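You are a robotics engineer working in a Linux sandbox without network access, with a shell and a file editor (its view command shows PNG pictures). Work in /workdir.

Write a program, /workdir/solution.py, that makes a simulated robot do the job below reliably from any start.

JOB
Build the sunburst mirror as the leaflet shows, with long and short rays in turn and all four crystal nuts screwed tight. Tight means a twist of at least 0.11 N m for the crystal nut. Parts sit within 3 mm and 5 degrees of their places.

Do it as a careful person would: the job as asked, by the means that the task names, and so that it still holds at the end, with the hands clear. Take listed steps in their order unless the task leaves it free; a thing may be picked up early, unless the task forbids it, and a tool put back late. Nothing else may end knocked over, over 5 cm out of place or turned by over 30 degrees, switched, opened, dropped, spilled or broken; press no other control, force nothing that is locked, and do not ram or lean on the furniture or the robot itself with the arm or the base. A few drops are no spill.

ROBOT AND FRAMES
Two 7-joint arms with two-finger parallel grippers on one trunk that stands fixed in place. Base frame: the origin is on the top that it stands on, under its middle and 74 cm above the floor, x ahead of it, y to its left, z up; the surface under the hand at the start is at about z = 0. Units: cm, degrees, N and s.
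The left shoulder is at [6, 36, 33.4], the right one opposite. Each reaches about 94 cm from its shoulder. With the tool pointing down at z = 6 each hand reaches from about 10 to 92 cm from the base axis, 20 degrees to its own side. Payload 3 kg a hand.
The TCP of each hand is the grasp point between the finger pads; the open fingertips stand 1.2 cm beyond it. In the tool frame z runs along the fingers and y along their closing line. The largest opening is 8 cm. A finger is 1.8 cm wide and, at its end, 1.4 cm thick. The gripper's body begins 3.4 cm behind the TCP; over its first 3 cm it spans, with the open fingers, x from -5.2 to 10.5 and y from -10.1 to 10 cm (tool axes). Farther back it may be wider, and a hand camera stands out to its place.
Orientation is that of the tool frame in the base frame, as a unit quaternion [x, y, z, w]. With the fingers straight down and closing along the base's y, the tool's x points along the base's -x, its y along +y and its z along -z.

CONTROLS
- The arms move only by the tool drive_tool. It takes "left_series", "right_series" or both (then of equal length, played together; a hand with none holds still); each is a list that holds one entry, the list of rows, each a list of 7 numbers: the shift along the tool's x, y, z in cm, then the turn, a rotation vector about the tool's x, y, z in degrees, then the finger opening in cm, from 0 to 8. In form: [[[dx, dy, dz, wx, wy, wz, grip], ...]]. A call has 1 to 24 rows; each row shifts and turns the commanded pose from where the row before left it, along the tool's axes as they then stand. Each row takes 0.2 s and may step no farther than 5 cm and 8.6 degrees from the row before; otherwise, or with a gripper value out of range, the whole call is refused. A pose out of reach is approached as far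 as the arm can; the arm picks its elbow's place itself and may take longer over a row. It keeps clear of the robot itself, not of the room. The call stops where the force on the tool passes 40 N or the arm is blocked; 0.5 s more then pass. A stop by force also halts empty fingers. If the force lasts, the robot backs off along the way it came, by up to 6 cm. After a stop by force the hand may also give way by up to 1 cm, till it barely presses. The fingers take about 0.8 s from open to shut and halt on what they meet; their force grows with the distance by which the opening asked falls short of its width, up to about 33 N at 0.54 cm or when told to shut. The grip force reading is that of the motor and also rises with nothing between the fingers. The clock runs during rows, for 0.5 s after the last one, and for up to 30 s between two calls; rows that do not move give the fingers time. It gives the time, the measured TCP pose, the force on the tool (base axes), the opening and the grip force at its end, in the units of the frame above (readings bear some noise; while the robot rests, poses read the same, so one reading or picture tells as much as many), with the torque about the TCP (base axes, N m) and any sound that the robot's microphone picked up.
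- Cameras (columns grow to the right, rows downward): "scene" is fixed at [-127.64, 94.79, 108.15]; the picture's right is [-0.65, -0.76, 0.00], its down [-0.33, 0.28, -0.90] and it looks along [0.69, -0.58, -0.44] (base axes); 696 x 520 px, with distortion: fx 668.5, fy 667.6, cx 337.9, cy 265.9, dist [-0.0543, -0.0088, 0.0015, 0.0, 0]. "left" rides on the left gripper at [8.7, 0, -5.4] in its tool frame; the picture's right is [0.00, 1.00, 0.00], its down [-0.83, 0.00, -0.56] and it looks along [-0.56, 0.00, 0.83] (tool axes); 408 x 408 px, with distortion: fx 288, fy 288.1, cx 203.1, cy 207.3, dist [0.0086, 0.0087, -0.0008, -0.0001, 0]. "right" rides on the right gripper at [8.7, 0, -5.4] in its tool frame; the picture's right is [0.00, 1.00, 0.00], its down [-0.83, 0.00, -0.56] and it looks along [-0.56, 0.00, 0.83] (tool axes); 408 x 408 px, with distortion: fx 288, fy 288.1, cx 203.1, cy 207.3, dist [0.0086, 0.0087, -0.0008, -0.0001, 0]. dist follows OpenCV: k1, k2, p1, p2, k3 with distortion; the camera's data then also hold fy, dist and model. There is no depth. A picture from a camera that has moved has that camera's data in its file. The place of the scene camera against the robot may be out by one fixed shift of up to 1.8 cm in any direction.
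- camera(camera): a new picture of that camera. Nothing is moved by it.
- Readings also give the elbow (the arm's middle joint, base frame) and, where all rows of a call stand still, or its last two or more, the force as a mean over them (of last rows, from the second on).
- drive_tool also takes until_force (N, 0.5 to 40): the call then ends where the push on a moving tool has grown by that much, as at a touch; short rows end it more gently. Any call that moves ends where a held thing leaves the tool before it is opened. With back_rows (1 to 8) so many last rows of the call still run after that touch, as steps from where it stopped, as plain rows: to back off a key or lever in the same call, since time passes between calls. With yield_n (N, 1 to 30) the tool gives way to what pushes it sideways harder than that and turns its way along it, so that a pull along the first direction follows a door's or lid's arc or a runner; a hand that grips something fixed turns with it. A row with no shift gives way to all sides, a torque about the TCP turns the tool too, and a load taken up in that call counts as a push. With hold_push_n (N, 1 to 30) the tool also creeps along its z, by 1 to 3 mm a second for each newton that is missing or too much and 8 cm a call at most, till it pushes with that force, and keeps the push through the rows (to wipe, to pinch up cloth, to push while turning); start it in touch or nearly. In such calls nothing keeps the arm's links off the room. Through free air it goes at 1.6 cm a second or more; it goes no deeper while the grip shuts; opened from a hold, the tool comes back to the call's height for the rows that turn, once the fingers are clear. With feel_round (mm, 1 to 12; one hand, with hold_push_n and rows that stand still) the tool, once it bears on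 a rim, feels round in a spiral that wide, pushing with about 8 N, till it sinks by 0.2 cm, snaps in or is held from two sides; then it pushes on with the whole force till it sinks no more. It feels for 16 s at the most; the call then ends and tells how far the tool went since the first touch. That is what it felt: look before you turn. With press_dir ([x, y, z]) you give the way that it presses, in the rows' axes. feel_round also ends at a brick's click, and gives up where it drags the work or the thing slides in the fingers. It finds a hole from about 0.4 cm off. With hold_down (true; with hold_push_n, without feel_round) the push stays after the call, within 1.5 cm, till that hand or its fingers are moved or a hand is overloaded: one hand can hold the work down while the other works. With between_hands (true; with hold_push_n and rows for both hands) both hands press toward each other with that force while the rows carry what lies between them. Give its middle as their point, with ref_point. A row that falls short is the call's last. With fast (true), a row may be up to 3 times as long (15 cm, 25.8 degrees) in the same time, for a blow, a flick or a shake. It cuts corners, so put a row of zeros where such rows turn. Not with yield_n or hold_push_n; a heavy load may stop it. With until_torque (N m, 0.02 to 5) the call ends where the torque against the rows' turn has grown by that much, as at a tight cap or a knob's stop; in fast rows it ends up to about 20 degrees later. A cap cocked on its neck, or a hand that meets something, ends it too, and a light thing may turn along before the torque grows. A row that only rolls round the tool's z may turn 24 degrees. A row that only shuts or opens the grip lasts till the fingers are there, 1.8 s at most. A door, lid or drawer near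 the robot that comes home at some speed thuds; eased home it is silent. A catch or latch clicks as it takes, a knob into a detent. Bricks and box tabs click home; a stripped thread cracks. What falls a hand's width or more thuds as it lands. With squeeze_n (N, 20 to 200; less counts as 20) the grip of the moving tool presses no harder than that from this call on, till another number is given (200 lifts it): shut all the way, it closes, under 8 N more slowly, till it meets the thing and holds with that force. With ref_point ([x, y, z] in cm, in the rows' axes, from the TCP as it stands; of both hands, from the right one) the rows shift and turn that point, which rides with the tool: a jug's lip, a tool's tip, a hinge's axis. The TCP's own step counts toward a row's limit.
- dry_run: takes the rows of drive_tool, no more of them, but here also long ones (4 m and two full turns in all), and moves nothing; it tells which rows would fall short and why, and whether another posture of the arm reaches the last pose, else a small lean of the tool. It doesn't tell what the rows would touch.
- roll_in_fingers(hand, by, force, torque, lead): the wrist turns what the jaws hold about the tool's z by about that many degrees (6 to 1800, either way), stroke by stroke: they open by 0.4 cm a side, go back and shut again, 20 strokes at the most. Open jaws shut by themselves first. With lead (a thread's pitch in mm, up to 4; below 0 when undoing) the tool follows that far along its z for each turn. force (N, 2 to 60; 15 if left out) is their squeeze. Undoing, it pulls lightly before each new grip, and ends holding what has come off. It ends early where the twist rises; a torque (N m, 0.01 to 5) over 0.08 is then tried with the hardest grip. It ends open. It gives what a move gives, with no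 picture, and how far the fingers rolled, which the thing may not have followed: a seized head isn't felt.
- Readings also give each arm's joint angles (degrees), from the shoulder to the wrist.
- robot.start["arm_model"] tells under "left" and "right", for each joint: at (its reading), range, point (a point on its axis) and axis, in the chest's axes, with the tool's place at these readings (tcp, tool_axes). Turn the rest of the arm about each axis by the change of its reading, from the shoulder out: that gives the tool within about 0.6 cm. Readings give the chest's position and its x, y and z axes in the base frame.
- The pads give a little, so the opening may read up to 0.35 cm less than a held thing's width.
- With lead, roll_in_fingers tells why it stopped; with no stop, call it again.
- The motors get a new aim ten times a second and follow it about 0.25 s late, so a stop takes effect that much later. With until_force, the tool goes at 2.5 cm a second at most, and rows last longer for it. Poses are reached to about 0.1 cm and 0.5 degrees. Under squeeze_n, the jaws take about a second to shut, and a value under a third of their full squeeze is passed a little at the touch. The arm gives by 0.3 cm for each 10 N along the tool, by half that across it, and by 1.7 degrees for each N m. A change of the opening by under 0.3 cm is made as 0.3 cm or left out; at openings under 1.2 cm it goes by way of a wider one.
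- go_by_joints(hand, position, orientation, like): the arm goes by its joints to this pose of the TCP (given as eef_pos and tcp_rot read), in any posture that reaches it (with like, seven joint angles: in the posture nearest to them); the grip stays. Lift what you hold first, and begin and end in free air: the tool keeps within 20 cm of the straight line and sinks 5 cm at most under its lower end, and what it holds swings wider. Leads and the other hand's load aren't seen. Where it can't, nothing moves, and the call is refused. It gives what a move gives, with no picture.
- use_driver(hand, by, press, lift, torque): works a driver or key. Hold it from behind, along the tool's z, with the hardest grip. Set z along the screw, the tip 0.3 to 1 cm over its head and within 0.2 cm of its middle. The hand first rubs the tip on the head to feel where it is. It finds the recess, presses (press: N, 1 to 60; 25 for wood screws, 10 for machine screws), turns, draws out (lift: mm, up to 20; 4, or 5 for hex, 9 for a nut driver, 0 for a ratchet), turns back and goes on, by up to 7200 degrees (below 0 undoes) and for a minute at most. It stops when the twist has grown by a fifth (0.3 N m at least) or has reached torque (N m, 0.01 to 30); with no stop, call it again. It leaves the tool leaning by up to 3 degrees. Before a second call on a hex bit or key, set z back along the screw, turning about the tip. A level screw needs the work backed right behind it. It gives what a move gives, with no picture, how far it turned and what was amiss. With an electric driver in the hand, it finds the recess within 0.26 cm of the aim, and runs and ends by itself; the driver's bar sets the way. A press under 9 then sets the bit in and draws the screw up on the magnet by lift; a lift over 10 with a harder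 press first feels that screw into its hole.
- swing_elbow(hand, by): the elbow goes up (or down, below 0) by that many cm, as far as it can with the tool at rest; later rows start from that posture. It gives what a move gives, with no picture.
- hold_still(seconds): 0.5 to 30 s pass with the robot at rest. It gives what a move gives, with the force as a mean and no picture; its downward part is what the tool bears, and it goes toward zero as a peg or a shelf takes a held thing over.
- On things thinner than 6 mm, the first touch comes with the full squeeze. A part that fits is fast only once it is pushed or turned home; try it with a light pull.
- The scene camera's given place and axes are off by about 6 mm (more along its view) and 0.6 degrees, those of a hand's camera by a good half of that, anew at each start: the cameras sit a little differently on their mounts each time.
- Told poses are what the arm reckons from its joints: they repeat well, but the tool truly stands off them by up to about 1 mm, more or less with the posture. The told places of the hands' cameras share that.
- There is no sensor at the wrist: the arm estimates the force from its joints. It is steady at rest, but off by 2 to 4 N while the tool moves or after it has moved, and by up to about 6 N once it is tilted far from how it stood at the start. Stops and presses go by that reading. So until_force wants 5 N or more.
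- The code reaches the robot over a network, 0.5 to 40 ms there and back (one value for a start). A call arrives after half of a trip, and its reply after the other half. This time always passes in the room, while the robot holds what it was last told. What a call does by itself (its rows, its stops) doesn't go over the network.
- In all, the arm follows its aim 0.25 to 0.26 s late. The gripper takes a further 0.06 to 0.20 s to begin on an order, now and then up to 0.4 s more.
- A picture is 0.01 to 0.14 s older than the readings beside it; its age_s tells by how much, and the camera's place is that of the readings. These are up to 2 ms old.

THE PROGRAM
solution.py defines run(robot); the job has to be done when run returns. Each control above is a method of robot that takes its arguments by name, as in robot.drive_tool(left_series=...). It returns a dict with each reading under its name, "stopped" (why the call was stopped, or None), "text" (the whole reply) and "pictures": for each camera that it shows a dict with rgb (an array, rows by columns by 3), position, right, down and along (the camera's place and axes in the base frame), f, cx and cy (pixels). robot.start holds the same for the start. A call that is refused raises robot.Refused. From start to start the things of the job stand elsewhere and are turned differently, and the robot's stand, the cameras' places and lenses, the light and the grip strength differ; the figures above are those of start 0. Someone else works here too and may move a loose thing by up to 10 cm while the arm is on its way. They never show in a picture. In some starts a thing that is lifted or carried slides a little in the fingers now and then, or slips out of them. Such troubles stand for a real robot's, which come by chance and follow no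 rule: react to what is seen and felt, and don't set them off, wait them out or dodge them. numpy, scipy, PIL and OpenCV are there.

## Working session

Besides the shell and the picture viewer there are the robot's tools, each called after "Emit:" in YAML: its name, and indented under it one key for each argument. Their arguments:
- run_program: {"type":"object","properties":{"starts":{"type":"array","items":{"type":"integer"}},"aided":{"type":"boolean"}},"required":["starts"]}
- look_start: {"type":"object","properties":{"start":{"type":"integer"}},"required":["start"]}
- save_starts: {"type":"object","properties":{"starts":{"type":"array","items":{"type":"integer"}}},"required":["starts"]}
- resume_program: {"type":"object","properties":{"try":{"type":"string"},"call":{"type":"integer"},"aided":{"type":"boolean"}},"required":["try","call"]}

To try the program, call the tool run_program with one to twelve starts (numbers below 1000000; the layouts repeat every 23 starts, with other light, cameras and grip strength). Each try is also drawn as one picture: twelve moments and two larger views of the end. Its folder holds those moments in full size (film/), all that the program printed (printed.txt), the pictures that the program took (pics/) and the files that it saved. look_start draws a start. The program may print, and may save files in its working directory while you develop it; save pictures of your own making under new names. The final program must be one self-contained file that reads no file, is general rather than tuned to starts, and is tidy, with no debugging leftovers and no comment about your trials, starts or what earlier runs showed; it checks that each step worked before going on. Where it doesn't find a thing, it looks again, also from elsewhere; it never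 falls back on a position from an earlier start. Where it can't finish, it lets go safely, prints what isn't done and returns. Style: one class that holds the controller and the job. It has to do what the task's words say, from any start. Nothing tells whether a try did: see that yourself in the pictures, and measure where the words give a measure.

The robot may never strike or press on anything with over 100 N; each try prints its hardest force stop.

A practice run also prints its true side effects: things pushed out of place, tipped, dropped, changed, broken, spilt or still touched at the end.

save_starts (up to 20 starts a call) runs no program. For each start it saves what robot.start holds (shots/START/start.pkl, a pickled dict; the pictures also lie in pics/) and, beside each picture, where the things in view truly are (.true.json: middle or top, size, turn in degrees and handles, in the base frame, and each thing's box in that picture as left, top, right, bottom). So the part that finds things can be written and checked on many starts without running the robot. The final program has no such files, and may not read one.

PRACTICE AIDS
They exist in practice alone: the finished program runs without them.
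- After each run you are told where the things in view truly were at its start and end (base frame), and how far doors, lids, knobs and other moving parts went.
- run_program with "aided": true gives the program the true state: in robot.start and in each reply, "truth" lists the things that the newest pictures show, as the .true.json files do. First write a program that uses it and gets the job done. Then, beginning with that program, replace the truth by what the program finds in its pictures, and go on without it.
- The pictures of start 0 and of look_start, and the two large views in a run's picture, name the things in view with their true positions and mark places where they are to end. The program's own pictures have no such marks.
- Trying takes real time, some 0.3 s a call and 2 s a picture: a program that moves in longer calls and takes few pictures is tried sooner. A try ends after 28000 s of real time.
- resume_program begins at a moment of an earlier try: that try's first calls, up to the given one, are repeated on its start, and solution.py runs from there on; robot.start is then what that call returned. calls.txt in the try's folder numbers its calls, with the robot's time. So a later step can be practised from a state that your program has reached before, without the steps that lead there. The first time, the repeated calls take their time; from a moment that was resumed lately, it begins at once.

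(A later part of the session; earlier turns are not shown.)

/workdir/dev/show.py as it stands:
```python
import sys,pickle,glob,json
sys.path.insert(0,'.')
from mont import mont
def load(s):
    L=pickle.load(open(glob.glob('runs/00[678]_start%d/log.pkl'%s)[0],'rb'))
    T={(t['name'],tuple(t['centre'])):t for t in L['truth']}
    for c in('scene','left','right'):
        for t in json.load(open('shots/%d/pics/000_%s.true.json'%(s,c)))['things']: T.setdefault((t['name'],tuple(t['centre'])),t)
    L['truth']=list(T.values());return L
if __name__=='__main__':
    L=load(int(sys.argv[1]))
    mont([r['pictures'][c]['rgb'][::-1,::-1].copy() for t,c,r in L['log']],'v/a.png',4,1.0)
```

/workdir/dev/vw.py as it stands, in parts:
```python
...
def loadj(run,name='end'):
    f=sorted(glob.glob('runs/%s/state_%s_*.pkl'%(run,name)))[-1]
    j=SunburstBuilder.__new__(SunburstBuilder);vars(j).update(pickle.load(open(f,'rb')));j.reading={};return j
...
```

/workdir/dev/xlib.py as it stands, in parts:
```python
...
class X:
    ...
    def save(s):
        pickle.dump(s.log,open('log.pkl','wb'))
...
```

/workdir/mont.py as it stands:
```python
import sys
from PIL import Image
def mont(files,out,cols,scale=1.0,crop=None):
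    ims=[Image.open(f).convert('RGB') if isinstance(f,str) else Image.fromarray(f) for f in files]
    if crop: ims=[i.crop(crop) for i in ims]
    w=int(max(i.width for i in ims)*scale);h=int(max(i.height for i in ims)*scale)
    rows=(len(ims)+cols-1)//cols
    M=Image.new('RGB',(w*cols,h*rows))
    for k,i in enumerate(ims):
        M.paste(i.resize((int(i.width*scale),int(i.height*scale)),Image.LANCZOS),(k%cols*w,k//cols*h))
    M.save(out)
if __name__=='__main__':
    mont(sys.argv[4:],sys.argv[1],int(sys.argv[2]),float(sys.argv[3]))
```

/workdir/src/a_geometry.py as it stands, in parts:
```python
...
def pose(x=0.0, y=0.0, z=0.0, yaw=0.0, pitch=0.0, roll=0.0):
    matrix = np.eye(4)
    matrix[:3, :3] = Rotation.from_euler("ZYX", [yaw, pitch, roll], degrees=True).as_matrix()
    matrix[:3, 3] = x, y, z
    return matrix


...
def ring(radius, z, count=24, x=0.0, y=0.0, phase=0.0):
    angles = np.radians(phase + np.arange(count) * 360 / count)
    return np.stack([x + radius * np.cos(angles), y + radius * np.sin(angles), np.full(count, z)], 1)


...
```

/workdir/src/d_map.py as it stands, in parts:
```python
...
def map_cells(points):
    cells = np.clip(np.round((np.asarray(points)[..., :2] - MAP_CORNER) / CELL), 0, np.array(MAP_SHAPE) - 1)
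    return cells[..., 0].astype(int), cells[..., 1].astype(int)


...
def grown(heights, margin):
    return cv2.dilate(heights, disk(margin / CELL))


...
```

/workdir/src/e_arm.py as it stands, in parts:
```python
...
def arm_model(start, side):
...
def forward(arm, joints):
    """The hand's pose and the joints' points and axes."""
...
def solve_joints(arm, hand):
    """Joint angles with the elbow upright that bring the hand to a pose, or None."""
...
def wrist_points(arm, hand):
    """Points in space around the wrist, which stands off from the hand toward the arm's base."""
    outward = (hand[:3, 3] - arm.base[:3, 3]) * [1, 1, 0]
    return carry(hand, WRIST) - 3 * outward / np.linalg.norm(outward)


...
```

```bash
cd /workdir && sed -n 820,1215p src/f_job.py
```

```text
            if self.clear_away(blockers, swept, part, *waiting) if blockers else self.draw_out(part, touch, shift):
                return True
        return not waiting and any(self.draw_out(part, touch, shift) for touch, shift, _, _ in plans)

    def clear_away(self, parts, points, *waiting):
        """Take a step toward moving parts away from some points. False if that can't be done."""
        if len(without(parts, *waiting)) < len(parts):
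            return False
        part = min(parts, key=self.effort)
        if self.effort(part) >= NO_GRASP:
            return self.free_up(part, *waiting)
        zone = np.zeros(MAP_SHAPE)
        zone[map_cells(points[points[:, 2] < 4])] = 1
        if self.pick(part):
            self.park(grown(zone, 3) > 0)
        return True

    def fingertip_touches(self, part, heights):
        """Poses of the shut hand that can draw a ray or a lying nut along, the best first.

        Each is (pose, whether it only pulls, whether it touches other parts too). The fingertip presses on the part's
        top; that of a steeply leaning hand does better behind a ray's edge.
        """
        if part.kind in GEM_AT:
            tops = [(8 * abs(x - 2.3) + 25 * abs(aside), (x, 0, RAY_TOP - 0.4), aside)
                    for x in (2.3, 3.6, 0.9, -0.6) for aside in (0, 1.1, -1.1)]
            hooks = (GEM_AT[part.kind] - 1.6, 0, 0.65), (3.0, -2.4, 0.45), (RAY_END + 0.85, 0, 0.7), (3.0, 2.4, 0.45)
            pitches = 10, -10, 22, -20, 32, 42, 50
        else:
            tops, hooks, pitches = [(0, (0, 0, 2 * NUT_FLAT - 0.4), 0)], (), (0, 10, -10, 22, -20, 32)
        touches, others = [], heights_of(without(self.loose, part))
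        for pitch, turn in itertools.product(pitches, (0, -20, 20, -40, 40, -65, 65)):
            yaw = polar(self.arm, part.pose @ pose(x=3))[1] + turn
            spots = [(cost + 60 * (pitch > 32), top, aside, False) for cost, top, aside in tops]
            if hooks and pitch >= 32:
                across = yaw - yaw_of(part.pose)
                spots.append((0.5 * abs(wrap(across, 90)), hooks[round(across / 90) % 4], 0, True))
            for cost, spot, aside, pulls in spots:
                touch = pose(*carry(part.pose, spot), yaw, pitch) @ pose(-0.9 * np.sign(pitch), aside, 1.2)
                shared = not self.is_clear([raised(touch, 0.55)], others, 0)
                touches.append((cost + abs(pitch) + 0.15 * abs(turn) + 60 * shared, touch, pulls, shared))
        for _, touch, pulls, shared in sorted(touches, key=lambda option: option[0]):
            if (self.is_free([touch @ pose(z=height) for height in np.linspace(0.4, HOVER, 6)], heights, 0)
                    and not self.was_missed(touch @ pose(z=HOVER))):
                yield touch, pulls, shared

    def drags(self, part):
        """Ways to draw a part to where it is easy to grip, or else out into the open, the shortest first.

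        Each is the touch, the shift, the points that part and hand pass, and the loose parts in their way.
        """
        fixed, others = self.obstacles(self.loose), without(self.loose, part)
        touches, roomy, options = list(itertools.islice(self.fingertip_touches(part, fixed), 12)), grown(fixed, 0.75), []
        sole = footprint(part) if part.kind in GEM_AT else carry(part.pose, ring(0.7, 0, 8))
        for angle, length in itertools.product(range(0, 360, 15), range(4, 26, 3)):
            shift = pose(*carry(pose(yaw=angle), [length, 0, 0]))
            swept = np.vstack([sole + shift[:3, 3] * done / length for done in np.arange(2, length + 0.1, 0.5)])
            if (fixed[map_cells(swept)] < swept[:, 2] + 0.3).all():
                options.append((length + 20 * sum(runs_into(swept, other, 1.0) for other in others), shift, swept))
        options.sort(key=lambda option: option[0])
        room = room_around(self.ground > 5)

        def clearance(place):
            return room[map_cells(carry(place, [RAY_GRIP * (part.kind in GEM_AT), 0, 0]))]

        for helps in (lambda place: self.grasp_cost(part.kind, place, roomy) < (28 if part.kind in GEM_AT else 48),
                      lambda place: distance(part.pose, self.arm.base) + 3.5 < distance(place, self.arm.base) < 26,
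                      lambda place: clearance(part.pose) + 2.5 < clearance(place) < 14):
            for _, shift, swept in (option for option in options[:80] if touches and helps(option[1] @ part.pose)):
                plans = []
                for touch, pulls, shared in touches:
                    if pulls and levelled(touch)[:3, 0] @ shift[:3, 3] < 0.85 * np.linalg.norm(shift[:3, 3]):
                        continue
                    borne = touch if part.kind in GEM_AT else raised(touch, 0.4)
                    path = through(touch @ pose(z=HOVER), borne, shift @ borne, shift @ touch @ pose(z=HOVER))
                    points = np.vstack([swept] + [carry(place, hand_points(0)) for place in path
                                                  if shared or not is_near(place, borne, 2, 1)])
                    plans.append(([other for other in others if runs_into(points, other, 0.8)], touch, path, points))
                for blockers, touch, path, points in sorted(plans, key=lambda plan: len(plan[0])):
                    if self.is_free(path, fixed, 0):
                        yield touch, shift, points, blockers
                        break

    def draw_out(self, part, touch, shift):
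        """Draw a part along with a fingertip. False if the arm can't get there."""
        if not self.approach([(True, touch @ pose(z=HOVER), touch, shift @ touch)], 0):
            return False
        self.missed.append(touch @ pose(z=HOVER))
        touch = np.linalg.solve(part.pose, touch)
        if self.recognise(part):
            touch = part.pose @ touch
            self.move(raised(touch, 1.3), 2.0)
            self.lower(raised(touch, 0.75))
            pressed = not self.lower(touch, 0.1)
            start = raised(self.hand, -0.1 * pressed)
            self.move(start)
            self.move(shift @ start, 0.4, until_force=15.0)
            part.pose = pose(*(self.hand - touch)[:2, 3]) @ part.pose
            self.move(raised(self.hand, HOVER))
            self.relocate(part)
        return True

    # -------------------------------------------------------------- the disc

    def in_the_way(self):
        zone = self.keep_out()
        return [part for part in self.loose if zone[map_cells(footprint(part))].any()]

    def suits(self, place, room, slack=0.0):
        return (WORK_RADIUS[0] - slack <= distance(place, self.arm.base) <= WORK_RADIUS[1] + slack
                and room[map_cells(place[:3, 3])] >= WORK_ROOM - slack)

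    def choose_spot(self, room):
        """The spot with room for the whole sunburst that takes the least clearing and sliding."""
        start, best = self.disc.pose, (np.inf, None)
        least = min(room[map_cells(start[:3, 3])] - 0.5, WORK_ROOM - 2 if self.fitted else PLATE_RADIUS + 1)
        points = [footprint(part) for part in self.loose]
        for radius, bearing in itertools.product(np.arange(*WORK_RADIUS, 1.5), range(-90, 91, 2)):
            spot = levelled(from_polar(self.arm, radius + 0.5, bearing, 0))
            way = np.linspace(start[:3, 3], spot[:3, 3], 20)
            if self.suits(spot, room) and room[map_cells(way)].min() >= least:
                gaps = [np.linalg.norm(corners[:, None] - way, axis=-1).min(0) for corners in points]
                cost = (sum(gap[-1] < WORK_ROOM or gap.min() < PLATE_RADIUS + 2.5 for gap in gaps)
                        + 0.05 * distance(start, spot) - 0.3 * min(room[map_cells(spot[:3, 3])], WORK_ROOM + 2))
                best = min(best, (cost, spot), key=lambda option: option[0])
        if best[1] is None:
            raise RuntimeError("there is no room to build the mirror")
        return best[1]

    def slide_disc(self):
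        """Pull the disc by a leading stud toward the work spot, with a finger squarely behind the stud."""
        way = self.spot[:3, 3] - levelled(self.disc.pose)[:3, 3]
        heading, heights, options = way / np.linalg.norm(way), self.obstacles(self.assembly()), []
        trailed = 1 - np.exp(-np.linalg.norm(way) / 20)
        for angle, pitch, side, askew in itertools.product(STUD_ANGLES, (0, 12, 22, 32), (90, -90), range(-60, 61, 15)):
            stud = self.disc.pose @ stud_at(angle)
            lever = (stud[:3, 3] - self.disc.pose[:3, 3]) / STUD_CIRCLE
            lead = lever @ heading
            lever = (1 - trailed) * lever + trailed * heading
            end = self.spot[:3, 3] + STUD_CIRCLE * lever / np.linalg.norm(lever)
            yaw = np.degrees(np.arctan2(way[1], way[0])) + side + askew
            grasp, goal = (pose(*point[:2], STUD_TOP + 0.15, yaw, pitch) for point in (stud[:3, 3], end))
            if lead > 0:
                options.append((abs(askew) + 0.5 * pitch - 60 * lead + 0.1 * abs(polar(self.arm, grasp)[3]),
                                angle, grasp, goal))
        chosen = self.approach((((angle, grasp, goal), grasp @ pose(z=HOVER), grasp, goal)
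                                for _, angle, grasp, goal in sorted(options, key=lambda option: option[0])
                                if self.is_free(straight(goal, grasp) + [grasp @ pose(z=HOVER)], heights, 2.0)),
                               APPROACH_OPENING["disc"])
        if chosen is None:
            raise RuntimeError("the disc can't be slid to where there is room")
        if not self.track_disc(self.look()):
            return
        angle, grasp, goal = chosen
        grasp[:2, 3] = (self.disc.pose @ stud_at(angle))[:2, 3]
        if self.move(grasp @ pose(z=2)) and self.lower(grasp):
            self.set_fingers(0)
            if self.width > 0.2:
                arrived = self.haul(raised(goal, 0.1))
                self.disc.pose = pose(*(self.hand - grasp)[:2, 3]) @ self.disc.pose
                if not arrived:
                    self.ground[map_cells(self.disc.pose[:3, 3] + heading * (PLATE_RADIUS + 1))] = 1
            self.set_fingers(APPROACH_OPENING["disc"])
        self.move(self.hand @ pose(z=HOVER))

    def place_disc(self):
        """See to it that the disc stands within reach, with room for its rays."""
        for _ in range(40):
            room = room_around(self.ground > 0)
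            if not self.all_known():
                self.search(self.hand)
            if self.suits(self.disc.pose, room, 1.3):
                self.spot = levelled(self.disc.pose)
            elif self.spot is None or not self.suits(self.spot, room):
                self.spot = self.choose_spot(room)
            blockers = self.in_the_way()
            if blockers:
                if self.pick(min(blockers, key=self.effort)):
                    self.park()
            elif distance(self.spot, self.disc.pose) > 0.01:
                self.slide_disc()
                self.find_disc()
            else:
                return
        raise RuntimeError("no room could be made for the mirror")

    def effort(self, part):
        """How awkward it is to fetch a loose part."""
        return next(self.free_grasps(part, self.obstacles([part])), (NO_GRASP,))[0] + 0.2 * distance(part.pose, self.hand)

    # -------------------------------------------------------------- building

    def free_seats(self):
        """The free seats for the held part that the hand has room at, the handiest first."""
        part, heights = self.held, self.obstacles(self.assembly())
        wrist, options = polar(self.arm, self.hand)[3], []
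        for seat in seats(part.kind):
            goal = self.above(seat, 0)
            if any(other.kind == part.kind and distance(other.seat, seat) < 1 for other in self.fitted):
                continue
            if part.kind == "mirror" and min(distance(goal, self.disc.pose @ stud_at(a)) for a in STUD_ANGLES) < 3.6:
                continue
            if self.is_free([goal, raised(goal, 4)], heights, APPROACH_OPENING[part.kind]):
                options.append((abs(polar(self.arm, goal)[3] - wrist / 2), seat))
        return [seat for _, seat in sorted(options, key=lambda option: option[0])]

    def above(self, seat, height):
        """The hand's pose that holds its part so high above a seat."""
        return raised(self.disc.pose @ seat, height) @ np.linalg.inv(self.held.grip)

    def line_up(self, seat, height, tolerance):
        """Steer the held part by sight until it stands right above its seat. False if that fails."""
        for _ in range(4):
            view = self.look()
            if not (self.measure_held(view) and self.track_disc(view)):
                return False
            miss = offset(raised(self.disc.pose @ seat, height), self.hand @ self.held.grip)
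            if np.linalg.norm(miss[:2]) < tolerance and abs(miss[2]) < 0.3 and np.linalg.norm(miss[3:]) < 1.5:
                return True
            self.move(self.above(seat, height), 1.5)
            tolerance += 0.05
        return False

    def sink(self, seat):
        """Lower the lined-up part onto its seat, feeling for the way in if it hangs. False if it doesn't get there."""
        part = self.held
        rest, slack = THREAD_LENGTH if part.kind == "nut" else 0, SEAT_SLACK[part.kind]

        def is_down():
            return offset(self.disc.pose @ seat, self.hand @ part.grip)[2] - rest < slack

        stops = [self.above(seat, rest - 0.08)]
        if part.kind in GEM_AT:
            stops[:0] = self.above(seat @ HUB_CLEARANCE, 1.1), self.above(seat, 0.95)
        self.drive(through(self.hand, *stops, step=0.08), 0.17, until_force=7.0)
        if not (is_down() or self.slipped):
            self.drive([self.hand], rests=4, hold_push_n=6.0, feel_round=2.5,
                       press_dir=(-(self.hand @ HAND_TO_TOOL)[2, :3]).tolist())
            slack += 0.03
        return is_down() and not self.slipped and (part.kind == "nut" or self.is_seated(self.look(), part.kind, seat))

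    def turn_nut(self, nut, turns):
        """Turn the nut between the fingers, by some turns at the most. True as soon as it holds the twist."""
        station = self.hand
        for _ in range(turns):
            self.call("roll_in_fingers", hand=self.side, by=360.0, force=15.0, torque=TWIST, lead=10 * THREAD_PITCH)
            self.opening = APPROACH_OPENING["nut"]
            nut.turned += abs(self.reading["fingers rolled"])
            if self.reading["stopped"]:
                return "twist" in self.reading["stopped"]
            self.move(pose(*station[:2, 3], self.nut_station(nut)[2, 3], yaw_of(self.hand)))
        return False

    def nut_station(self, nut):
        """Where the hand stands to turn a nut on its stud, with the fingertips above the bezel."""
        return raised(self.disc.pose @ nut.seat, NUT_GRIP + max(0.1, THREAD_LENGTH - THREAD_PITCH * nut.turned / 360))

    def tighten(self, nut):
        """Turn a nut until it holds the twist. True if it did so without having moved."""
        bearing, heights = polar(self.arm, self.nut_station(nut))[1], self.obstacles(self.assembly())
        goals = [pose(*self.nut_station(nut)[:3, 3], bearing + self.arm.sense * turn) for turn in (0, 45, -45, 90)]
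        if not self.approach(((True, raised(goal, 3), goal) for goal in goals
                              if self.is_free([goal], heights, APPROACH_OPENING["nut"])), APPROACH_OPENING["nut"]):
            return False
        if not self.track_disc(self.look()):
            self.find_disc()
            return False
        goal, before = pose(*self.nut_station(nut)[:3, 3], yaw_of(self.hand)), nut.turned
        holds = self.move(raised(goal, 2.5)) and self.lower(goal) and self.turn_nut(nut, 3)
        self.move(raised(self.hand, 3), 2.5)
        return holds and nut.turned - before < 40

    def tighten_nuts(self):
        """Go over the nuts crosswise until all four, one after the other, hold the twist without moving."""
        nuts = sorted((part for part in self.fitted if part.kind == "nut"), key=lambda nut: yaw_of(nut.seat))
        in_a_row = 0
        for nut in [nuts[index] for index in (0, 2, 1, 3)] * 6:
            in_a_row = in_a_row + 1 if self.tighten(nut) else 0
            if in_a_row == len(nuts):
                return
        raise RuntimeError("the nuts would not get tight")

    def put_in(self):
        """Put the held part on its seat and check that it sits there."""
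        part = self.held
        if not holds_well(part):
            return self.park()
        if part.kind in GEM_AT:
            outsides, high, close, aside = (2.5, 0), 1.8, 1.55, HUB_CLEARANCE
        else:
            outsides, high = (0,), STUD_TOP + 1.0 - seats(part.kind)[0][2, 3]
            close, aside = high - 0.55, np.eye(4)
        entries = [(seat, seat @ pose(x=outside)) for seat in self.free_seats() for outside in outsides]
        chosen = self.approach(((seat, entry), self.above(entry, high), self.above(seat, 0), self.above(seat, HOVER))
                               for seat, entry in entries)
        if not self.still_held():
            return
        if chosen is None:
            return self.park()
        seat, entry = chosen
        if self.line_up(entry, high, 0.4):
            for _ in range(2):
                self.move(self.above(seat @ aside, close), 1.5)
                if self.slipped or not self.line_up(seat @ aside, close, 0.12):
                    break
                if self.sink(seat):
                    part.seat, part.turned = seat, 0
                    self.fitted.append(part)
                    if part.kind == "nut":
                        self.turn_nut(part, LOOSE_TURNS)
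                    self.release()
                    return self.check_seated(part)
            if not self.slipped:
                self.move(raised(self.hand, high + 1 - offset(self.disc.pose @ seat, self.hand @ part.grip)[2]), 1.0)
        if self.still_held():
            self.park()
        self.find_disc()

    def is_seated(self, view, kind, seat):
        """Whether a picture shows a part on its seat."""
        hub = carry(self.disc.pose, prism(((HUB_RADIUS, 0), (HUB_RADIUS, HUB_TOP))))
        fit = fit_edges([view], kind, self.disc.pose @ seat, (0.3, 0.3, 0.03, 0.2, 0.2, 3), (7, 4, 2.5, 2),
                        [hub] if kind in GEM_AT else ())
        return fit.quality > 0.55 and distance(fit.pose, self.disc.pose @ seat) < 0.27

    def check_seated(self, part):
        view = self.look()
        if not (self.track_disc(view) and self.is_seated(view, part.kind, part.seat)):
            self.inspect([part])

    def inspect(self, parts):
        """Look at fitted parts from above. Those that aren't on their seats count as loose again, and are looked for."""
        for height, turn in ((18, 0), (18, 40), (18, -40), (24, 0)):
            view = self.look_down_on(self.disc.pose, height, turn)
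            if view is not None and self.track_disc(view):
                parts = [part for part in parts if not self.is_seated(view, part.kind, part.seat)]
            else:
                self.find_disc()
            if not parts:
                return True
        self.fitted = without(self.fitted, *parts)
        self.search(self.disc.pose)
        return False

    def add(self, kind):
        """Take a step toward bringing a part of a kind to its place. Stray parts are cleared up first."""
        if kind in GEM_AT:
            self.place_disc()
        if not self.all_known():
            self.search(self.hand)
        parts = [part for part in self.loose if part.stray] or [part for part in self.loose if part.kind == kind]
        if self.pick(min(parts, key=self.effort)):
            self.put_in()

    def lacking(self):
        """The kinds of parts that are still to be put in, in the leaflet's order."""
        return [kind for kind, count in KIT.items() if sum(part.kind == kind for part in self.fitted) < count]

    def build(self):
        self.choose_arm()
        self.survey()
        self.calibrate_close()
        self.place_disc()
        self.calibrate_close()
        in_vain = 0
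        while self.lacking():
            kind, count = self.lacking()[0], len(self.fitted)
            if in_vain > 20:
                raise RuntimeError(f"a {kind} would not go in")
            if kind != "mirror" or self.inspect(self.fitted):
                self.add(kind)
            in_vain = 0 if len(self.fitted) > count else in_vain + 1
        self.tighten_nuts()

    def withdraw(self):
        """Put down what the hand still holds, and lift it clear."""
        if self.held:
            self.set_down()
        if self.ground is not None:
            self.rise()


def run(robot):
    builder = SunburstBuilder(robot)
    try:
        builder.build()
    except Exception as trouble:
        undone = [f"{kind} fitting" for kind in builder.lacking()] + ["nut tightening"]
        print(f"Stopped: {trouble}. Not done: {', '.join(undone)}.")
    try:
        builder.withdraw()
    except robot.Refused as trouble:
        print(f"The hand could not be lifted clear: {trouble}.")
```

```bash
cd /workdir && ls shots/114 shots/114/pics | head -20; cat > /tmp/b.py <<'E'
from PIL import Image
import numpy as np
ims=[]
for s in (114,137,115,138):
    import glob
    f=glob.glob(f'shots/{s}/pics/*scene.png')[0]
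    ims.append(np.array(Image.open(f).convert('RGB')))
Image.fromarray(np.vstack([np.hstack(ims[:2]),np.hstack(ims[2:])])).save('v/a.png')
E
python /tmp/b.py; cat dev/sim.py | head -60; cat K.sh L.sh
```

```text
shots/114:
pics
start.pkl

shots/114/pics:
000_left.json
000_left.png
000_left.true.json
000_right.json
000_right.png
000_right.true.json
000_scene.json
000_scene.png
000_scene.true.json
"""kinematic test of the planner on the surveyed maps, with random moves of parts"""
exec(open('dev/off.py').read())
import traceback,collections
class Fake:
    def __init__(s,st): s.start=st;s.Refused=KeyError
    def dry_run(s,**k): return dict(text='every row is in reach')
class Sim(SunburstBuilder):
    def sethand(j,T):
        j.reading=dict(j.reading,stopped=None);j.reading[j.side+'_eef_pos']=T[:3,3];j.reading[j.side+'_tcp_rot']=Rotation.from_matrix((T@HAND_TO_TOOL)[:3,:3]).as_quat()
        q=solve_joints(j.arm,T)
        if q is not None: j.reading[j.side+'_joint angles']=q
        else: j.ev['noik']+=1
    def call(j,c,**k):
        if c=='drive_tool':
            T=j.hand@HAND_TO_TOOL
            for r in k[j.side+'_series'][0]: T=T@nudge(r[:6])
            j.sethand(T@HAND_TO_TOOL);j.reading[j.side+'_width']=max(j.opening,j.w if j.opening==0 else 0)
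            if j.held: j.top=max(j.top,j.hand[2,3])
    def look(j): return None
    def track(j,v,p): return True
    def track_disc(j,v): return True
    def measure_held(j,v): return True
    def is_seated(j,*a): return True
    def turn_nut(j,*a): return True
    def take_stock(j,*a): pass
    def jump(j,g): j.sethand(g);return True
    def find_disc(j): assert j.look_down_on(j.disc.pose,22) is None
    def relocate(j,p): j.ev['reloc']+=1
    def draw_out(j,r,t,s):
        ok=super().draw_out(r,t,s);j.ev['drag%d/%.1f'%(polar(j.arm,t)[4],t[2,3])]+=ok;return ok
    def pick(j,p):
        if j.rng.uniform()<j.pm and not hasattr(p,'moved'):
            p.moved=1;H=j.obstacles([p])
            for _ in range(50):
                T=pose(*carry(pose(yaw=j.rng.uniform(0,360)),[j.rng.uniform(4,10),0,0]))@p.pose
                if not grown(H,.5)[map_cells(carry(T,underside(p.kind)))].any(): p.pose=T;j.ev['moved']+=1;break
        j.w=np.mean(HELD_WIDTHS[p.kind][0]);j.last=p;return super().pick(p)
    def park(j,*a): j.ev['park']+=1;return super().park(*a)
    def clear_away(j,*a): j.ev['clear']+=1;return super().clear_away(*a)
    def slide_disc(j): j.w=.45;j.ev['slide']+=1;super().slide_disc();j.disc.pose=pose(*j.spot[:2,3],0,yaw_of(j.disc.pose))
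    def follow(j,path):
        if j.held:
            z=max(p[2,3] for p in path)
            j.ev['high']+=z>12;j.zs+=[carry(p,j.cargo())[:,2].min() for p in path]
        return super().follow(path)
def make(s,seed=0,pm=0):
    H,parts,hand=pickle.load(open(f'v/map{s}.pkl','rb'));st=pickle.load(open(f'shots/{s}/start.pkl','rb'))
    j=Sim(Fake(st));j.side=hand;j.ev=collections.Counter();j.rng=np.random.default_rng(seed*100+s);j.pm=pm;j.w=0;j.zs=[];j.top=0
    P=map_points();H=H.copy();H[(np.hypot(P[...,0]+2,P[...,1])<10.6)&(P[...,0]>-7)]=0
    if hand=='left': H[(P[...,0]>-1)&(P[...,0]<30)&(P[...,1]<-6)&(P[...,1]>-45)&(np.hypot(P[...,0]-6,P[...,1]+36)>9)&((P[...,0]>5)|(P[...,1]>-27))]=0
    j.ground=with_robot(H,j.arm,*without(j.arms.values(),j.arm))
    parts=[new_part(p.kind,p.pose) for p in parts];j.disc=[p for p in parts if p.kind=='disc'][0];j.loose=[p for p in parts if p.kind!='disc']
    j.sethand(from_polar(j.arm,36,0,31,0,27));return j
if __name__=='__main__':
  seed,pm=int(sys.argv[1]),float(sys.argv[2])
  for s in map(int,sys.argv[3:]):
    j=make(s,seed,pm);t=time.time();msg='ok'
    try:
        j.place_disc()
        for _ in range(80):
#!/bin/bash
./L.sh $1 $2 $3 ${4:-130} | grep -vE " fit disc| look v|search_around|take_strays|turn_to| search " | awk '!($2=="fit" && ($0 ~ / q0\.[0-5]/ )) {print}' | awk '{ if ($2=="fit") { if (n++<2) print } else {n=0; if ($0 !~ /drive/ || $0 ~ /limit|w[0-2]\./) print} }'
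#!/bin/bash
# L.sh RUN t0 t1 [width]
sed -E 's/ +/ /g; s/-0\. /0 /g; s/ 0\. / 0 /g' runs/$1/dev.log | awk -v a=$2 -v b=$3 '$1+0>=a&&$1+0<=b' | cut -c1-${4:-190}
```

View /workdir/v/a.png

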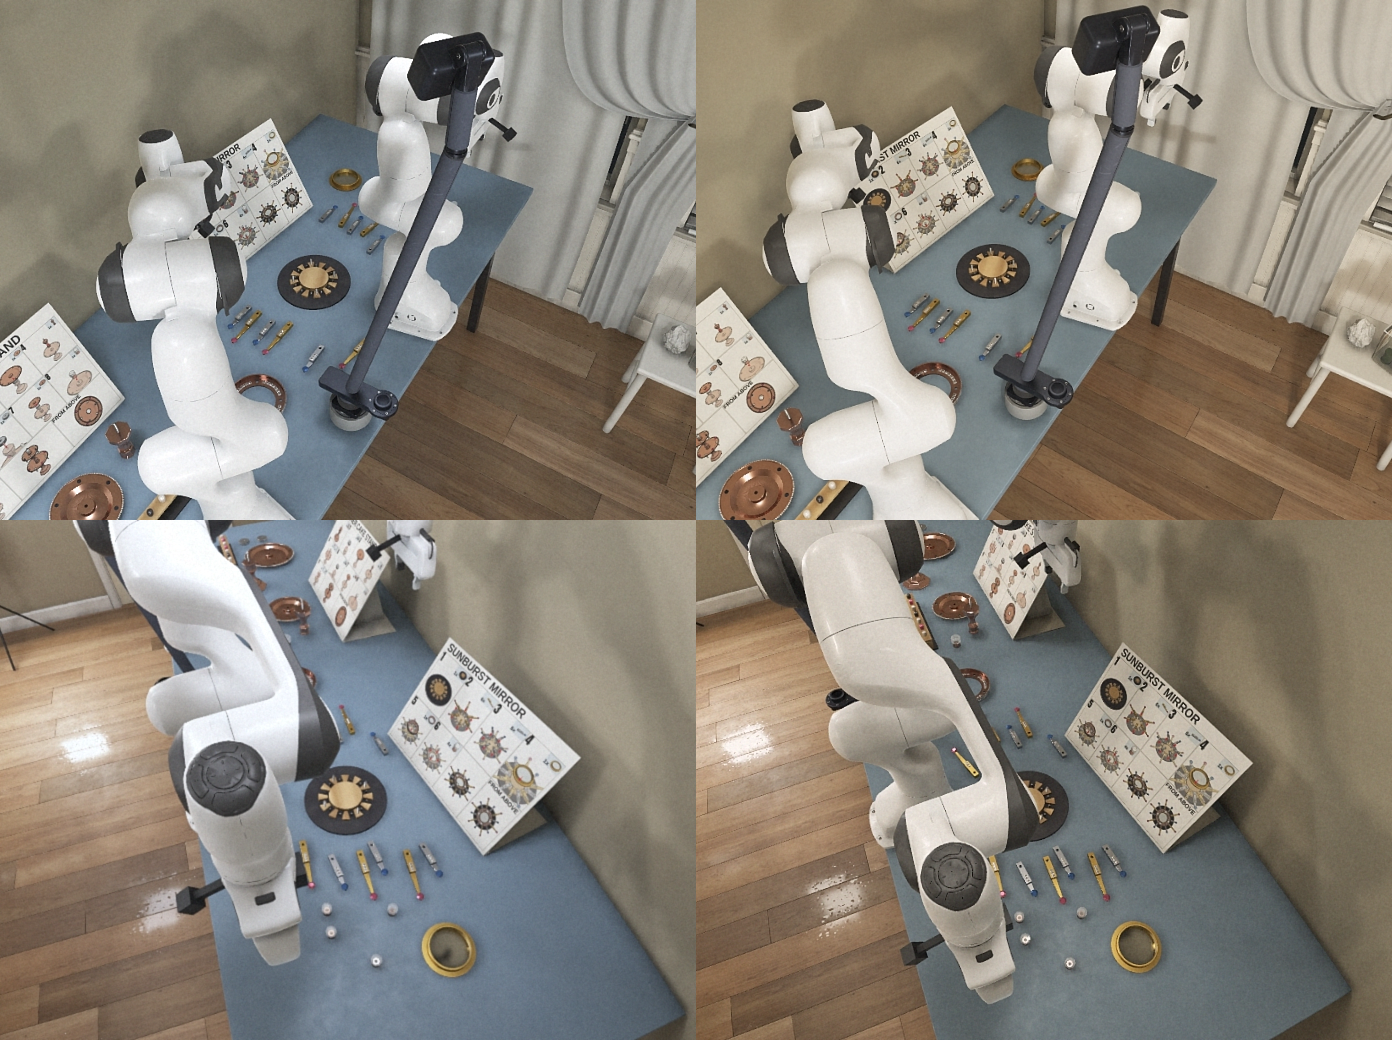

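```bash
cd /workdir && export OMP_NUM_THREADS=1 OPENBLAS_NUM_THREADS=1 && cat dev/off.py | head -20; cat > /tmp/b.py <<'E'
__name__='x'
exec(open('dev/off.py').read())
from PIL import Image
ims=[]
for s,side in ((115,'right'),(138,'right'),(114,'left'),(143,'left')):
    st=pickle.load(open(f'shots/{s}/start.pkl','rb'))
    arm=arm_model(st,side);q=np.array(st[side+'_joint angles'])
    hand,pts,axes=forward(arm,q)
    pic=st['pictures']['scene'];im=cv2.resize(np.ascontiguousarray(pic['rgb']),None,fx=3,fy=3,interpolation=cv2.INTER_CUBIC)
    R=np.array([pic['right'],pic['down'],pic['along']]);c=np.array(pic['position'])
    def pr(P):
        Q=(np.atleast_2d(P)-c)@R.T
        K=np.array([[pic['f'],0,pic['cx']],[0,pic.get('fy',pic['f']),pic['cy']],[0,0,1]])
        return cv2.projectPoints(Q,np.zeros(3),np.zeros(3),K,np.array(pic['dist'],float))[0][:,0]*3+1
    print(side,arm.sense,np.round(pts[4:]-hand[:3,3],1),np.round(axes[5],2))
    w=pts[5]+axes[5]*((hand[:3,3]-pts[5])@axes[5])
    for d in range(-14,15,2):
        p=pr(w+axes[5]*d)[0];cv2.circle(im,tuple(int(v) for v in p),3,(255,0,0) if d%10 else (0,160,0),-1)
    p=pr(hand[:3,3])[0];cv2.circle(im,tuple(int(v) for v in p),4,(0,0,255),-1)
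    for P in wrist_points(arm,hand):
        p=pr(P)[0];cv2.circle(im,tuple(int(v) for v in p),2,(255,0,255),-1)
    p=pr(w)[0].astype(int);x0,y0=np.clip(p[0]-300,0,im.shape[1]-600),np.clip(p[1]-220,0,im.shape[0]-600)
    ims.append(im[y0:y0+600,x0:x0+600])
Image.fromarray(np.vstack([np.hstack(ims[:2]),np.hstack(ims[2:])])).save('v/a.png')
E
python /tmp/b.py
```

```text
"""offline helpers"""
import sys,pickle,glob,time
sys.path.insert(0,'dev');sys.path.insert(0,'.')
from show import load
from mont import mont
for f in sorted(glob.glob('src/[a-y]_*.py')): exec(compile(open(f).read(),f,'exec'),globals())
np.set_printoptions(precision=2,suppress=True,linewidth=160)
def hand_of(reply,h):
    T=pose(*reply[h+'_eef_pos']);T[:3,:3]=Rotation.from_quat(reply[h+'_tcp_rot']).as_matrix();return T@HAND_TO_TOOL
def survey_views(s):
    L=load(s);d=pickle.load(open(f'shots/{s}/start.pkl','rb'));out=[]
    for t,c,r in L['log']:
        v0=make_view(d['pictures'][c],np.eye(4),8);M=np.linalg.solve(v0.told,hand_of(d,c))
        v=make_view(r['pictures'][c],np.eye(4),8);v.hand=v.told@M;set_mount(v,np.eye(4));v.tag=t;v.cam=c;v.rgb=r['pictures'][c]['rgb'];out.append(v)
    return L,out
NAMES={'long gold ray':'long ray','short silver ray':'short ray','gold-rimmed mirror':'mirror','copper bezel':'bezel','crystal nut':'nut','backing disc':'disc'}
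def true_parts(T):
    out=[]
    for t in T:
        if t['name'] in NAMES:
right 1.0 [[-0.3  8.8 20.7]
 [-0.3  8.8 20.7]
 [ 0.  -0.  10. ]] [ 1.    0.04 -0.  ]
right 1.0 [[-0.2  8.8 20.7]
 [-0.2  8.8 20.7]
 [-0.   0.  10. ]] [1.   0.02 0.  ]
left -1.0 [[-6.5  6.  20.7]
 [-6.5  6.  20.7]
 [-0.   0.  10. ]] [0.68 0.73 0.  ]
left -1.0 [[-6.6  5.8 20.7]
 [-6.6  5.8 20.7]
 [-0.  -0.  10. ]] [0.66 0.75 0.  ]
```

View /workdir/v/a.png

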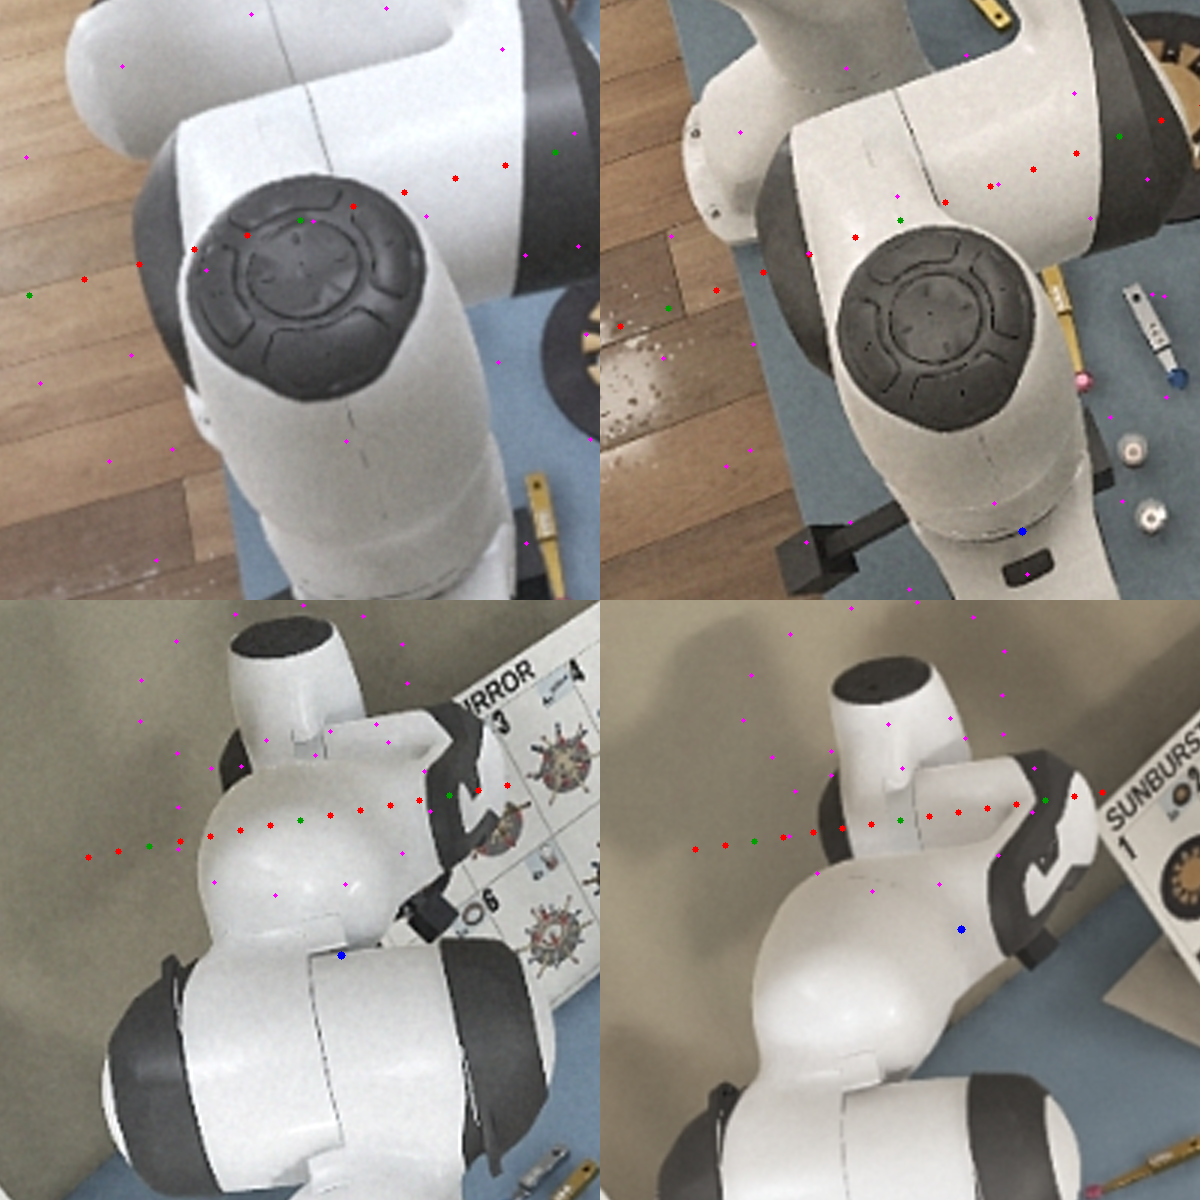

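```bash
cd /workdir && export OMP_NUM_THREADS=1 OPENBLAS_NUM_THREADS=1 && for s in 224 227 228; do grep -h "blocked" runs/041_start$s/dev.log | sed -E 's/ +/ /g' | cut -c1-200; done; cat > /tmp/b.py <<'E'
__name__='x'
exec(open('dev/vw.py').read())
for s,T in ((224,pose(60.5,55.8,3.7,20)),(227,pose(66.3,57.9,4.9,20)),(228,pose(50.8,66.2,2.1,34))):
    j=loadj(f'041_start{s}','end')
    q=solve_joints(j.arm,T);_,pts,ax=forward(j.arm,q)
    c=pts[5]+j.arm.sense*9*ax[5]
    print(s,j.side,q.round(),c)
    for r,z in ((5,0),(3.5,-4.5),(6,0),(4.5,-4.5),(7,0),(6,-4.5)):
        P=c+ring(r,z,12);print('  ',r,z,round((P[:,2]-grown(j.ground,.5)[map_cells(P)]).min(),1))
E
python /tmp/b.py; cat src/d_map.py | sed -n 1,112p
```

```text
 255.8 .161 drive 24 (60.53,55.82,3.68 y20.0 t0.3) w1.32 F [1.9, 0.2, -0.2] T -0.11 q [ 37 -21 118 25 -17] stopped in row 24 (left hand): the arm was blocked; the commanded pose is now the measured on
 188.8 .120 drive 10 (66.29,57.87,4.89 y20.1 t0.2) w1.33 F [0.0, -0.1, 0.5] T -0.02 q [ 40 -4 105 5 -3] stopped in row 10 (left hand): the arm was blocked; the commanded pose is now the measured one
 151.9 .99 drive 8 (50.76,66.17,2.08 y34.2 t0.1) w0.39 F [-1.0, -0.3, -0.1] T 0.13 q [ 37 -28 125 39 -27] stopped in row 8 (left hand): the arm was blocked; the commanded pose is now the measured one
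224 left [-20.  34.   0. 119.  -0.  27.   0.] [55.31 44.33 24.4 ]
   5 0 4.8
   3.5 -4.5 3.3
   6 0 3.3
   4.5 -4.5 1.3
   7 0 1.8
   6 -4.5 -1.2
227 left [-20.  40.   0. 105.  -0.  35.   0.] [61.1  46.44 25.6 ]
   5 0 -1.8
   3.5 -4.5 -3.9
   6 0 -2.4
   4.5 -4.5 -5.4
   7 0 -2.4
   6 -4.5 -6.9
228 left [-34.  32.   0. 127.  -0.  21.   0.] [48.53 53.82 22.8 ]
   5 0 8.1
   3.5 -4.5 6.5
   6 0 6.2
   4.5 -4.5 4.6
   7 0 4.3
   6 -4.5 1.7

# ---------------------------------------------------------------- the height map

CELL, TALL = 0.25, 99.0
MAP_CORNER, MAP_SHAPE = np.array([-25.0, -130.0]), (460, 1040)


def map_points(z=0.0):
    rows, columns = np.indices(MAP_SHAPE)
    return np.stack([MAP_CORNER[0] + rows * CELL, MAP_CORNER[1] + columns * CELL, np.full(MAP_SHAPE, z)], -1)


def map_cells(points):
    cells = np.clip(np.round((np.asarray(points)[..., :2] - MAP_CORNER) / CELL), 0, np.array(MAP_SHAPE) - 1)
    return cells[..., 0].astype(int), cells[..., 1].astype(int)


def carve_heights(views, parts):
    """Upper bounds on the height of everything but the parts: space is free where the table shows through it.

    Glare hides the colours, so it passes for the table only far from anything unknown.
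    """
    masks = []
    for view in views:
        known = covered(view, placed_solids(parts), 6)
        unknown = cv2.medianBlur(np.uint8((view.maps["filled"] > 0.5) & view.clear & ~known), 5)
        glare = (view.image.min(2) > 235) & (cv2.distanceTransform(1 - unknown, cv2.DIST_L2, 5) < 45)
        free = cv2.medianBlur(np.uint8(((view.maps["table"] > 0.3) & ~glare | known) & view.clear), 5)
        _, labels, stats, _ = cv2.connectedComponentsWithStats(free)
        masks.append((free > 0) & (stats[labels, cv2.CC_STAT_AREA] > 2500))
    heights = np.full(MAP_SHAPE, TALL)
    for z in (0, 1, 2, 3, 4, 5, 6, 8, 10, 12, 14, 17, 20):
        unproven = heights == TALL
        points = map_points(z)[unproven]
        free = np.any([sample(mask, project(view, points)) > 0.9 for view, mask in zip(views, masks)], 0)
        heights[unproven] = np.where(free, z, TALL)
    heights = cv2.morphologyEx(heights, cv2.MORPH_OPEN, np.ones((3, 3), np.uint8))
    for leaflet in find_leaflets(heights):
        heights = lean_leaflet(heights, leaflet)
    return heights


def with_robot(heights, worker, idler):
    """Draw in the robot's mast, which looks like the table, and the bases of its arms, the idle one with a margin."""
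    x, y, _ = map_points().transpose(2, 0, 1)
    for base, radius in ((worker.base, 8.25), (idler.base, 9.3)):
        away = np.hypot(x - base[0, 3], y - base[1, 3])
        heights = np.where((away < 11) & (x > base[0, 3] - 2), np.minimum(heights, 2), heights)
        heights[away < radius] = 14
        heights[away < 6] = TALL
    heights[np.hypot(np.maximum(x, 0), y) < 5.5] = 10
    heights[np.hypot(np.maximum(x + 2, 0), y) < 3] = TALL
    return heights


def find_leaflets(heights):
    """Poses of the middles of the leaflets' feet: straight edges of their width with bare table before them."""
    taken, half = np.float32(heights > 0), LEAFLET_WIDTH / 2
    span = np.linspace(1 - half, half - 1, 21)
    behind, before = box((0.8, 2.0, 5.0), span, [0]), box((-0.8, -1.6), span, [0])
    beside = box((1.0, 2.0), (-half - 0.8, half + 0.8), [0])
    border = map_points()[cv2.morphologyEx(taken, cv2.MORPH_GRADIENT, np.ones((2, 2))) > 0]
    border = border[(border[:, 0] > 30) & (border[:, 0] < 65)]
    candidates = []
    for yaw in range(-30, 31, 2):
        inside, ahead, aside = (taken[map_cells(border[:, None] + carry(pose(yaw=yaw), points))].mean(1)
                                for points in (behind, before, beside))
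        score = inside - ahead - 0.05 * aside
        candidates += [(score[index], yaw, border[index]) for index in np.flatnonzero(score > 0.88)]
    leaflets = []
    for _, yaw, middle in sorted(candidates, key=lambda candidate: -candidate[0]):
        foot = pose(*middle, yaw)
        if all(distance(foot, other) > half for other in leaflets):
            edge = carry(np.linalg.inv(foot), border)
            edge = edge[(abs(edge[:, 0]) < 1.2) & (abs(edge[:, 1]) < half - 3)]
            slope, depth = np.polyfit(edge[:, 1], edge[:, 0], 1)
            leaflets.append(foot @ pose(x=depth - CELL / 2, yaw=-np.degrees(slope)))
    return leaflets


def lean_leaflet(heights, leaflet):
    """A leaflet leans back, which leaves room above its foot that no view from the front can prove."""
    depth, side, _ = carry(np.linalg.inv(leaflet), map_points()).transpose(2, 0, 1)
    beyond = np.where((depth > -1) & (depth < 22) & (heights > 0), abs(side) - LEAFLET_WIDTH / 2, np.inf)
    leant = np.where(beyond < 2, np.clip(depth * LEAFLET_SLOPE + 0.8, 0, LEAFLET_TOP), heights)
    return np.where((beyond >= 2) & (beyond < 5), cv2.morphologyEx(leant, cv2.MORPH_OPEN, np.ones((7, 7))), leant)


def heights_of(parts, hollow=False):
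    """A map of some parts. Mirror and bezel are solid in it, unless their hollows are asked for."""
    heights = np.zeros(MAP_SHAPE)
    for part in parts:
        for corners in placed_solids([part]):
            cells = np.int32(np.stack(map_cells(corners)[::-1], 1))
            left, top, width, height = cv2.boundingRect(cells)
            tops = cv2.fillConvexPoly(np.zeros((height, width)), cv2.convexHull(cells - cells.min(0)), corners[:, 2].max())
            if hollow and part.kind in HOLLOWS:
                radius, depth = HOLLOWS[part.kind]
                cv2.circle(tops, (width // 2, height // 2), int(radius / CELL) - 1, tops.max() - depth, -1)
            window = heights[top:top + height, left:left + width]
            np.maximum(window, tops, out=window)
    return heights


def grown(heights, margin):
    return cv2.dilate(heights, disk(margin / CELL))


def room_around(taken):
    """For each cell of the map, the distance to the nearest one that is taken."""
    return cv2.distanceTransform(np.uint8(~taken), cv2.DIST_L2, 5) * CELL
```

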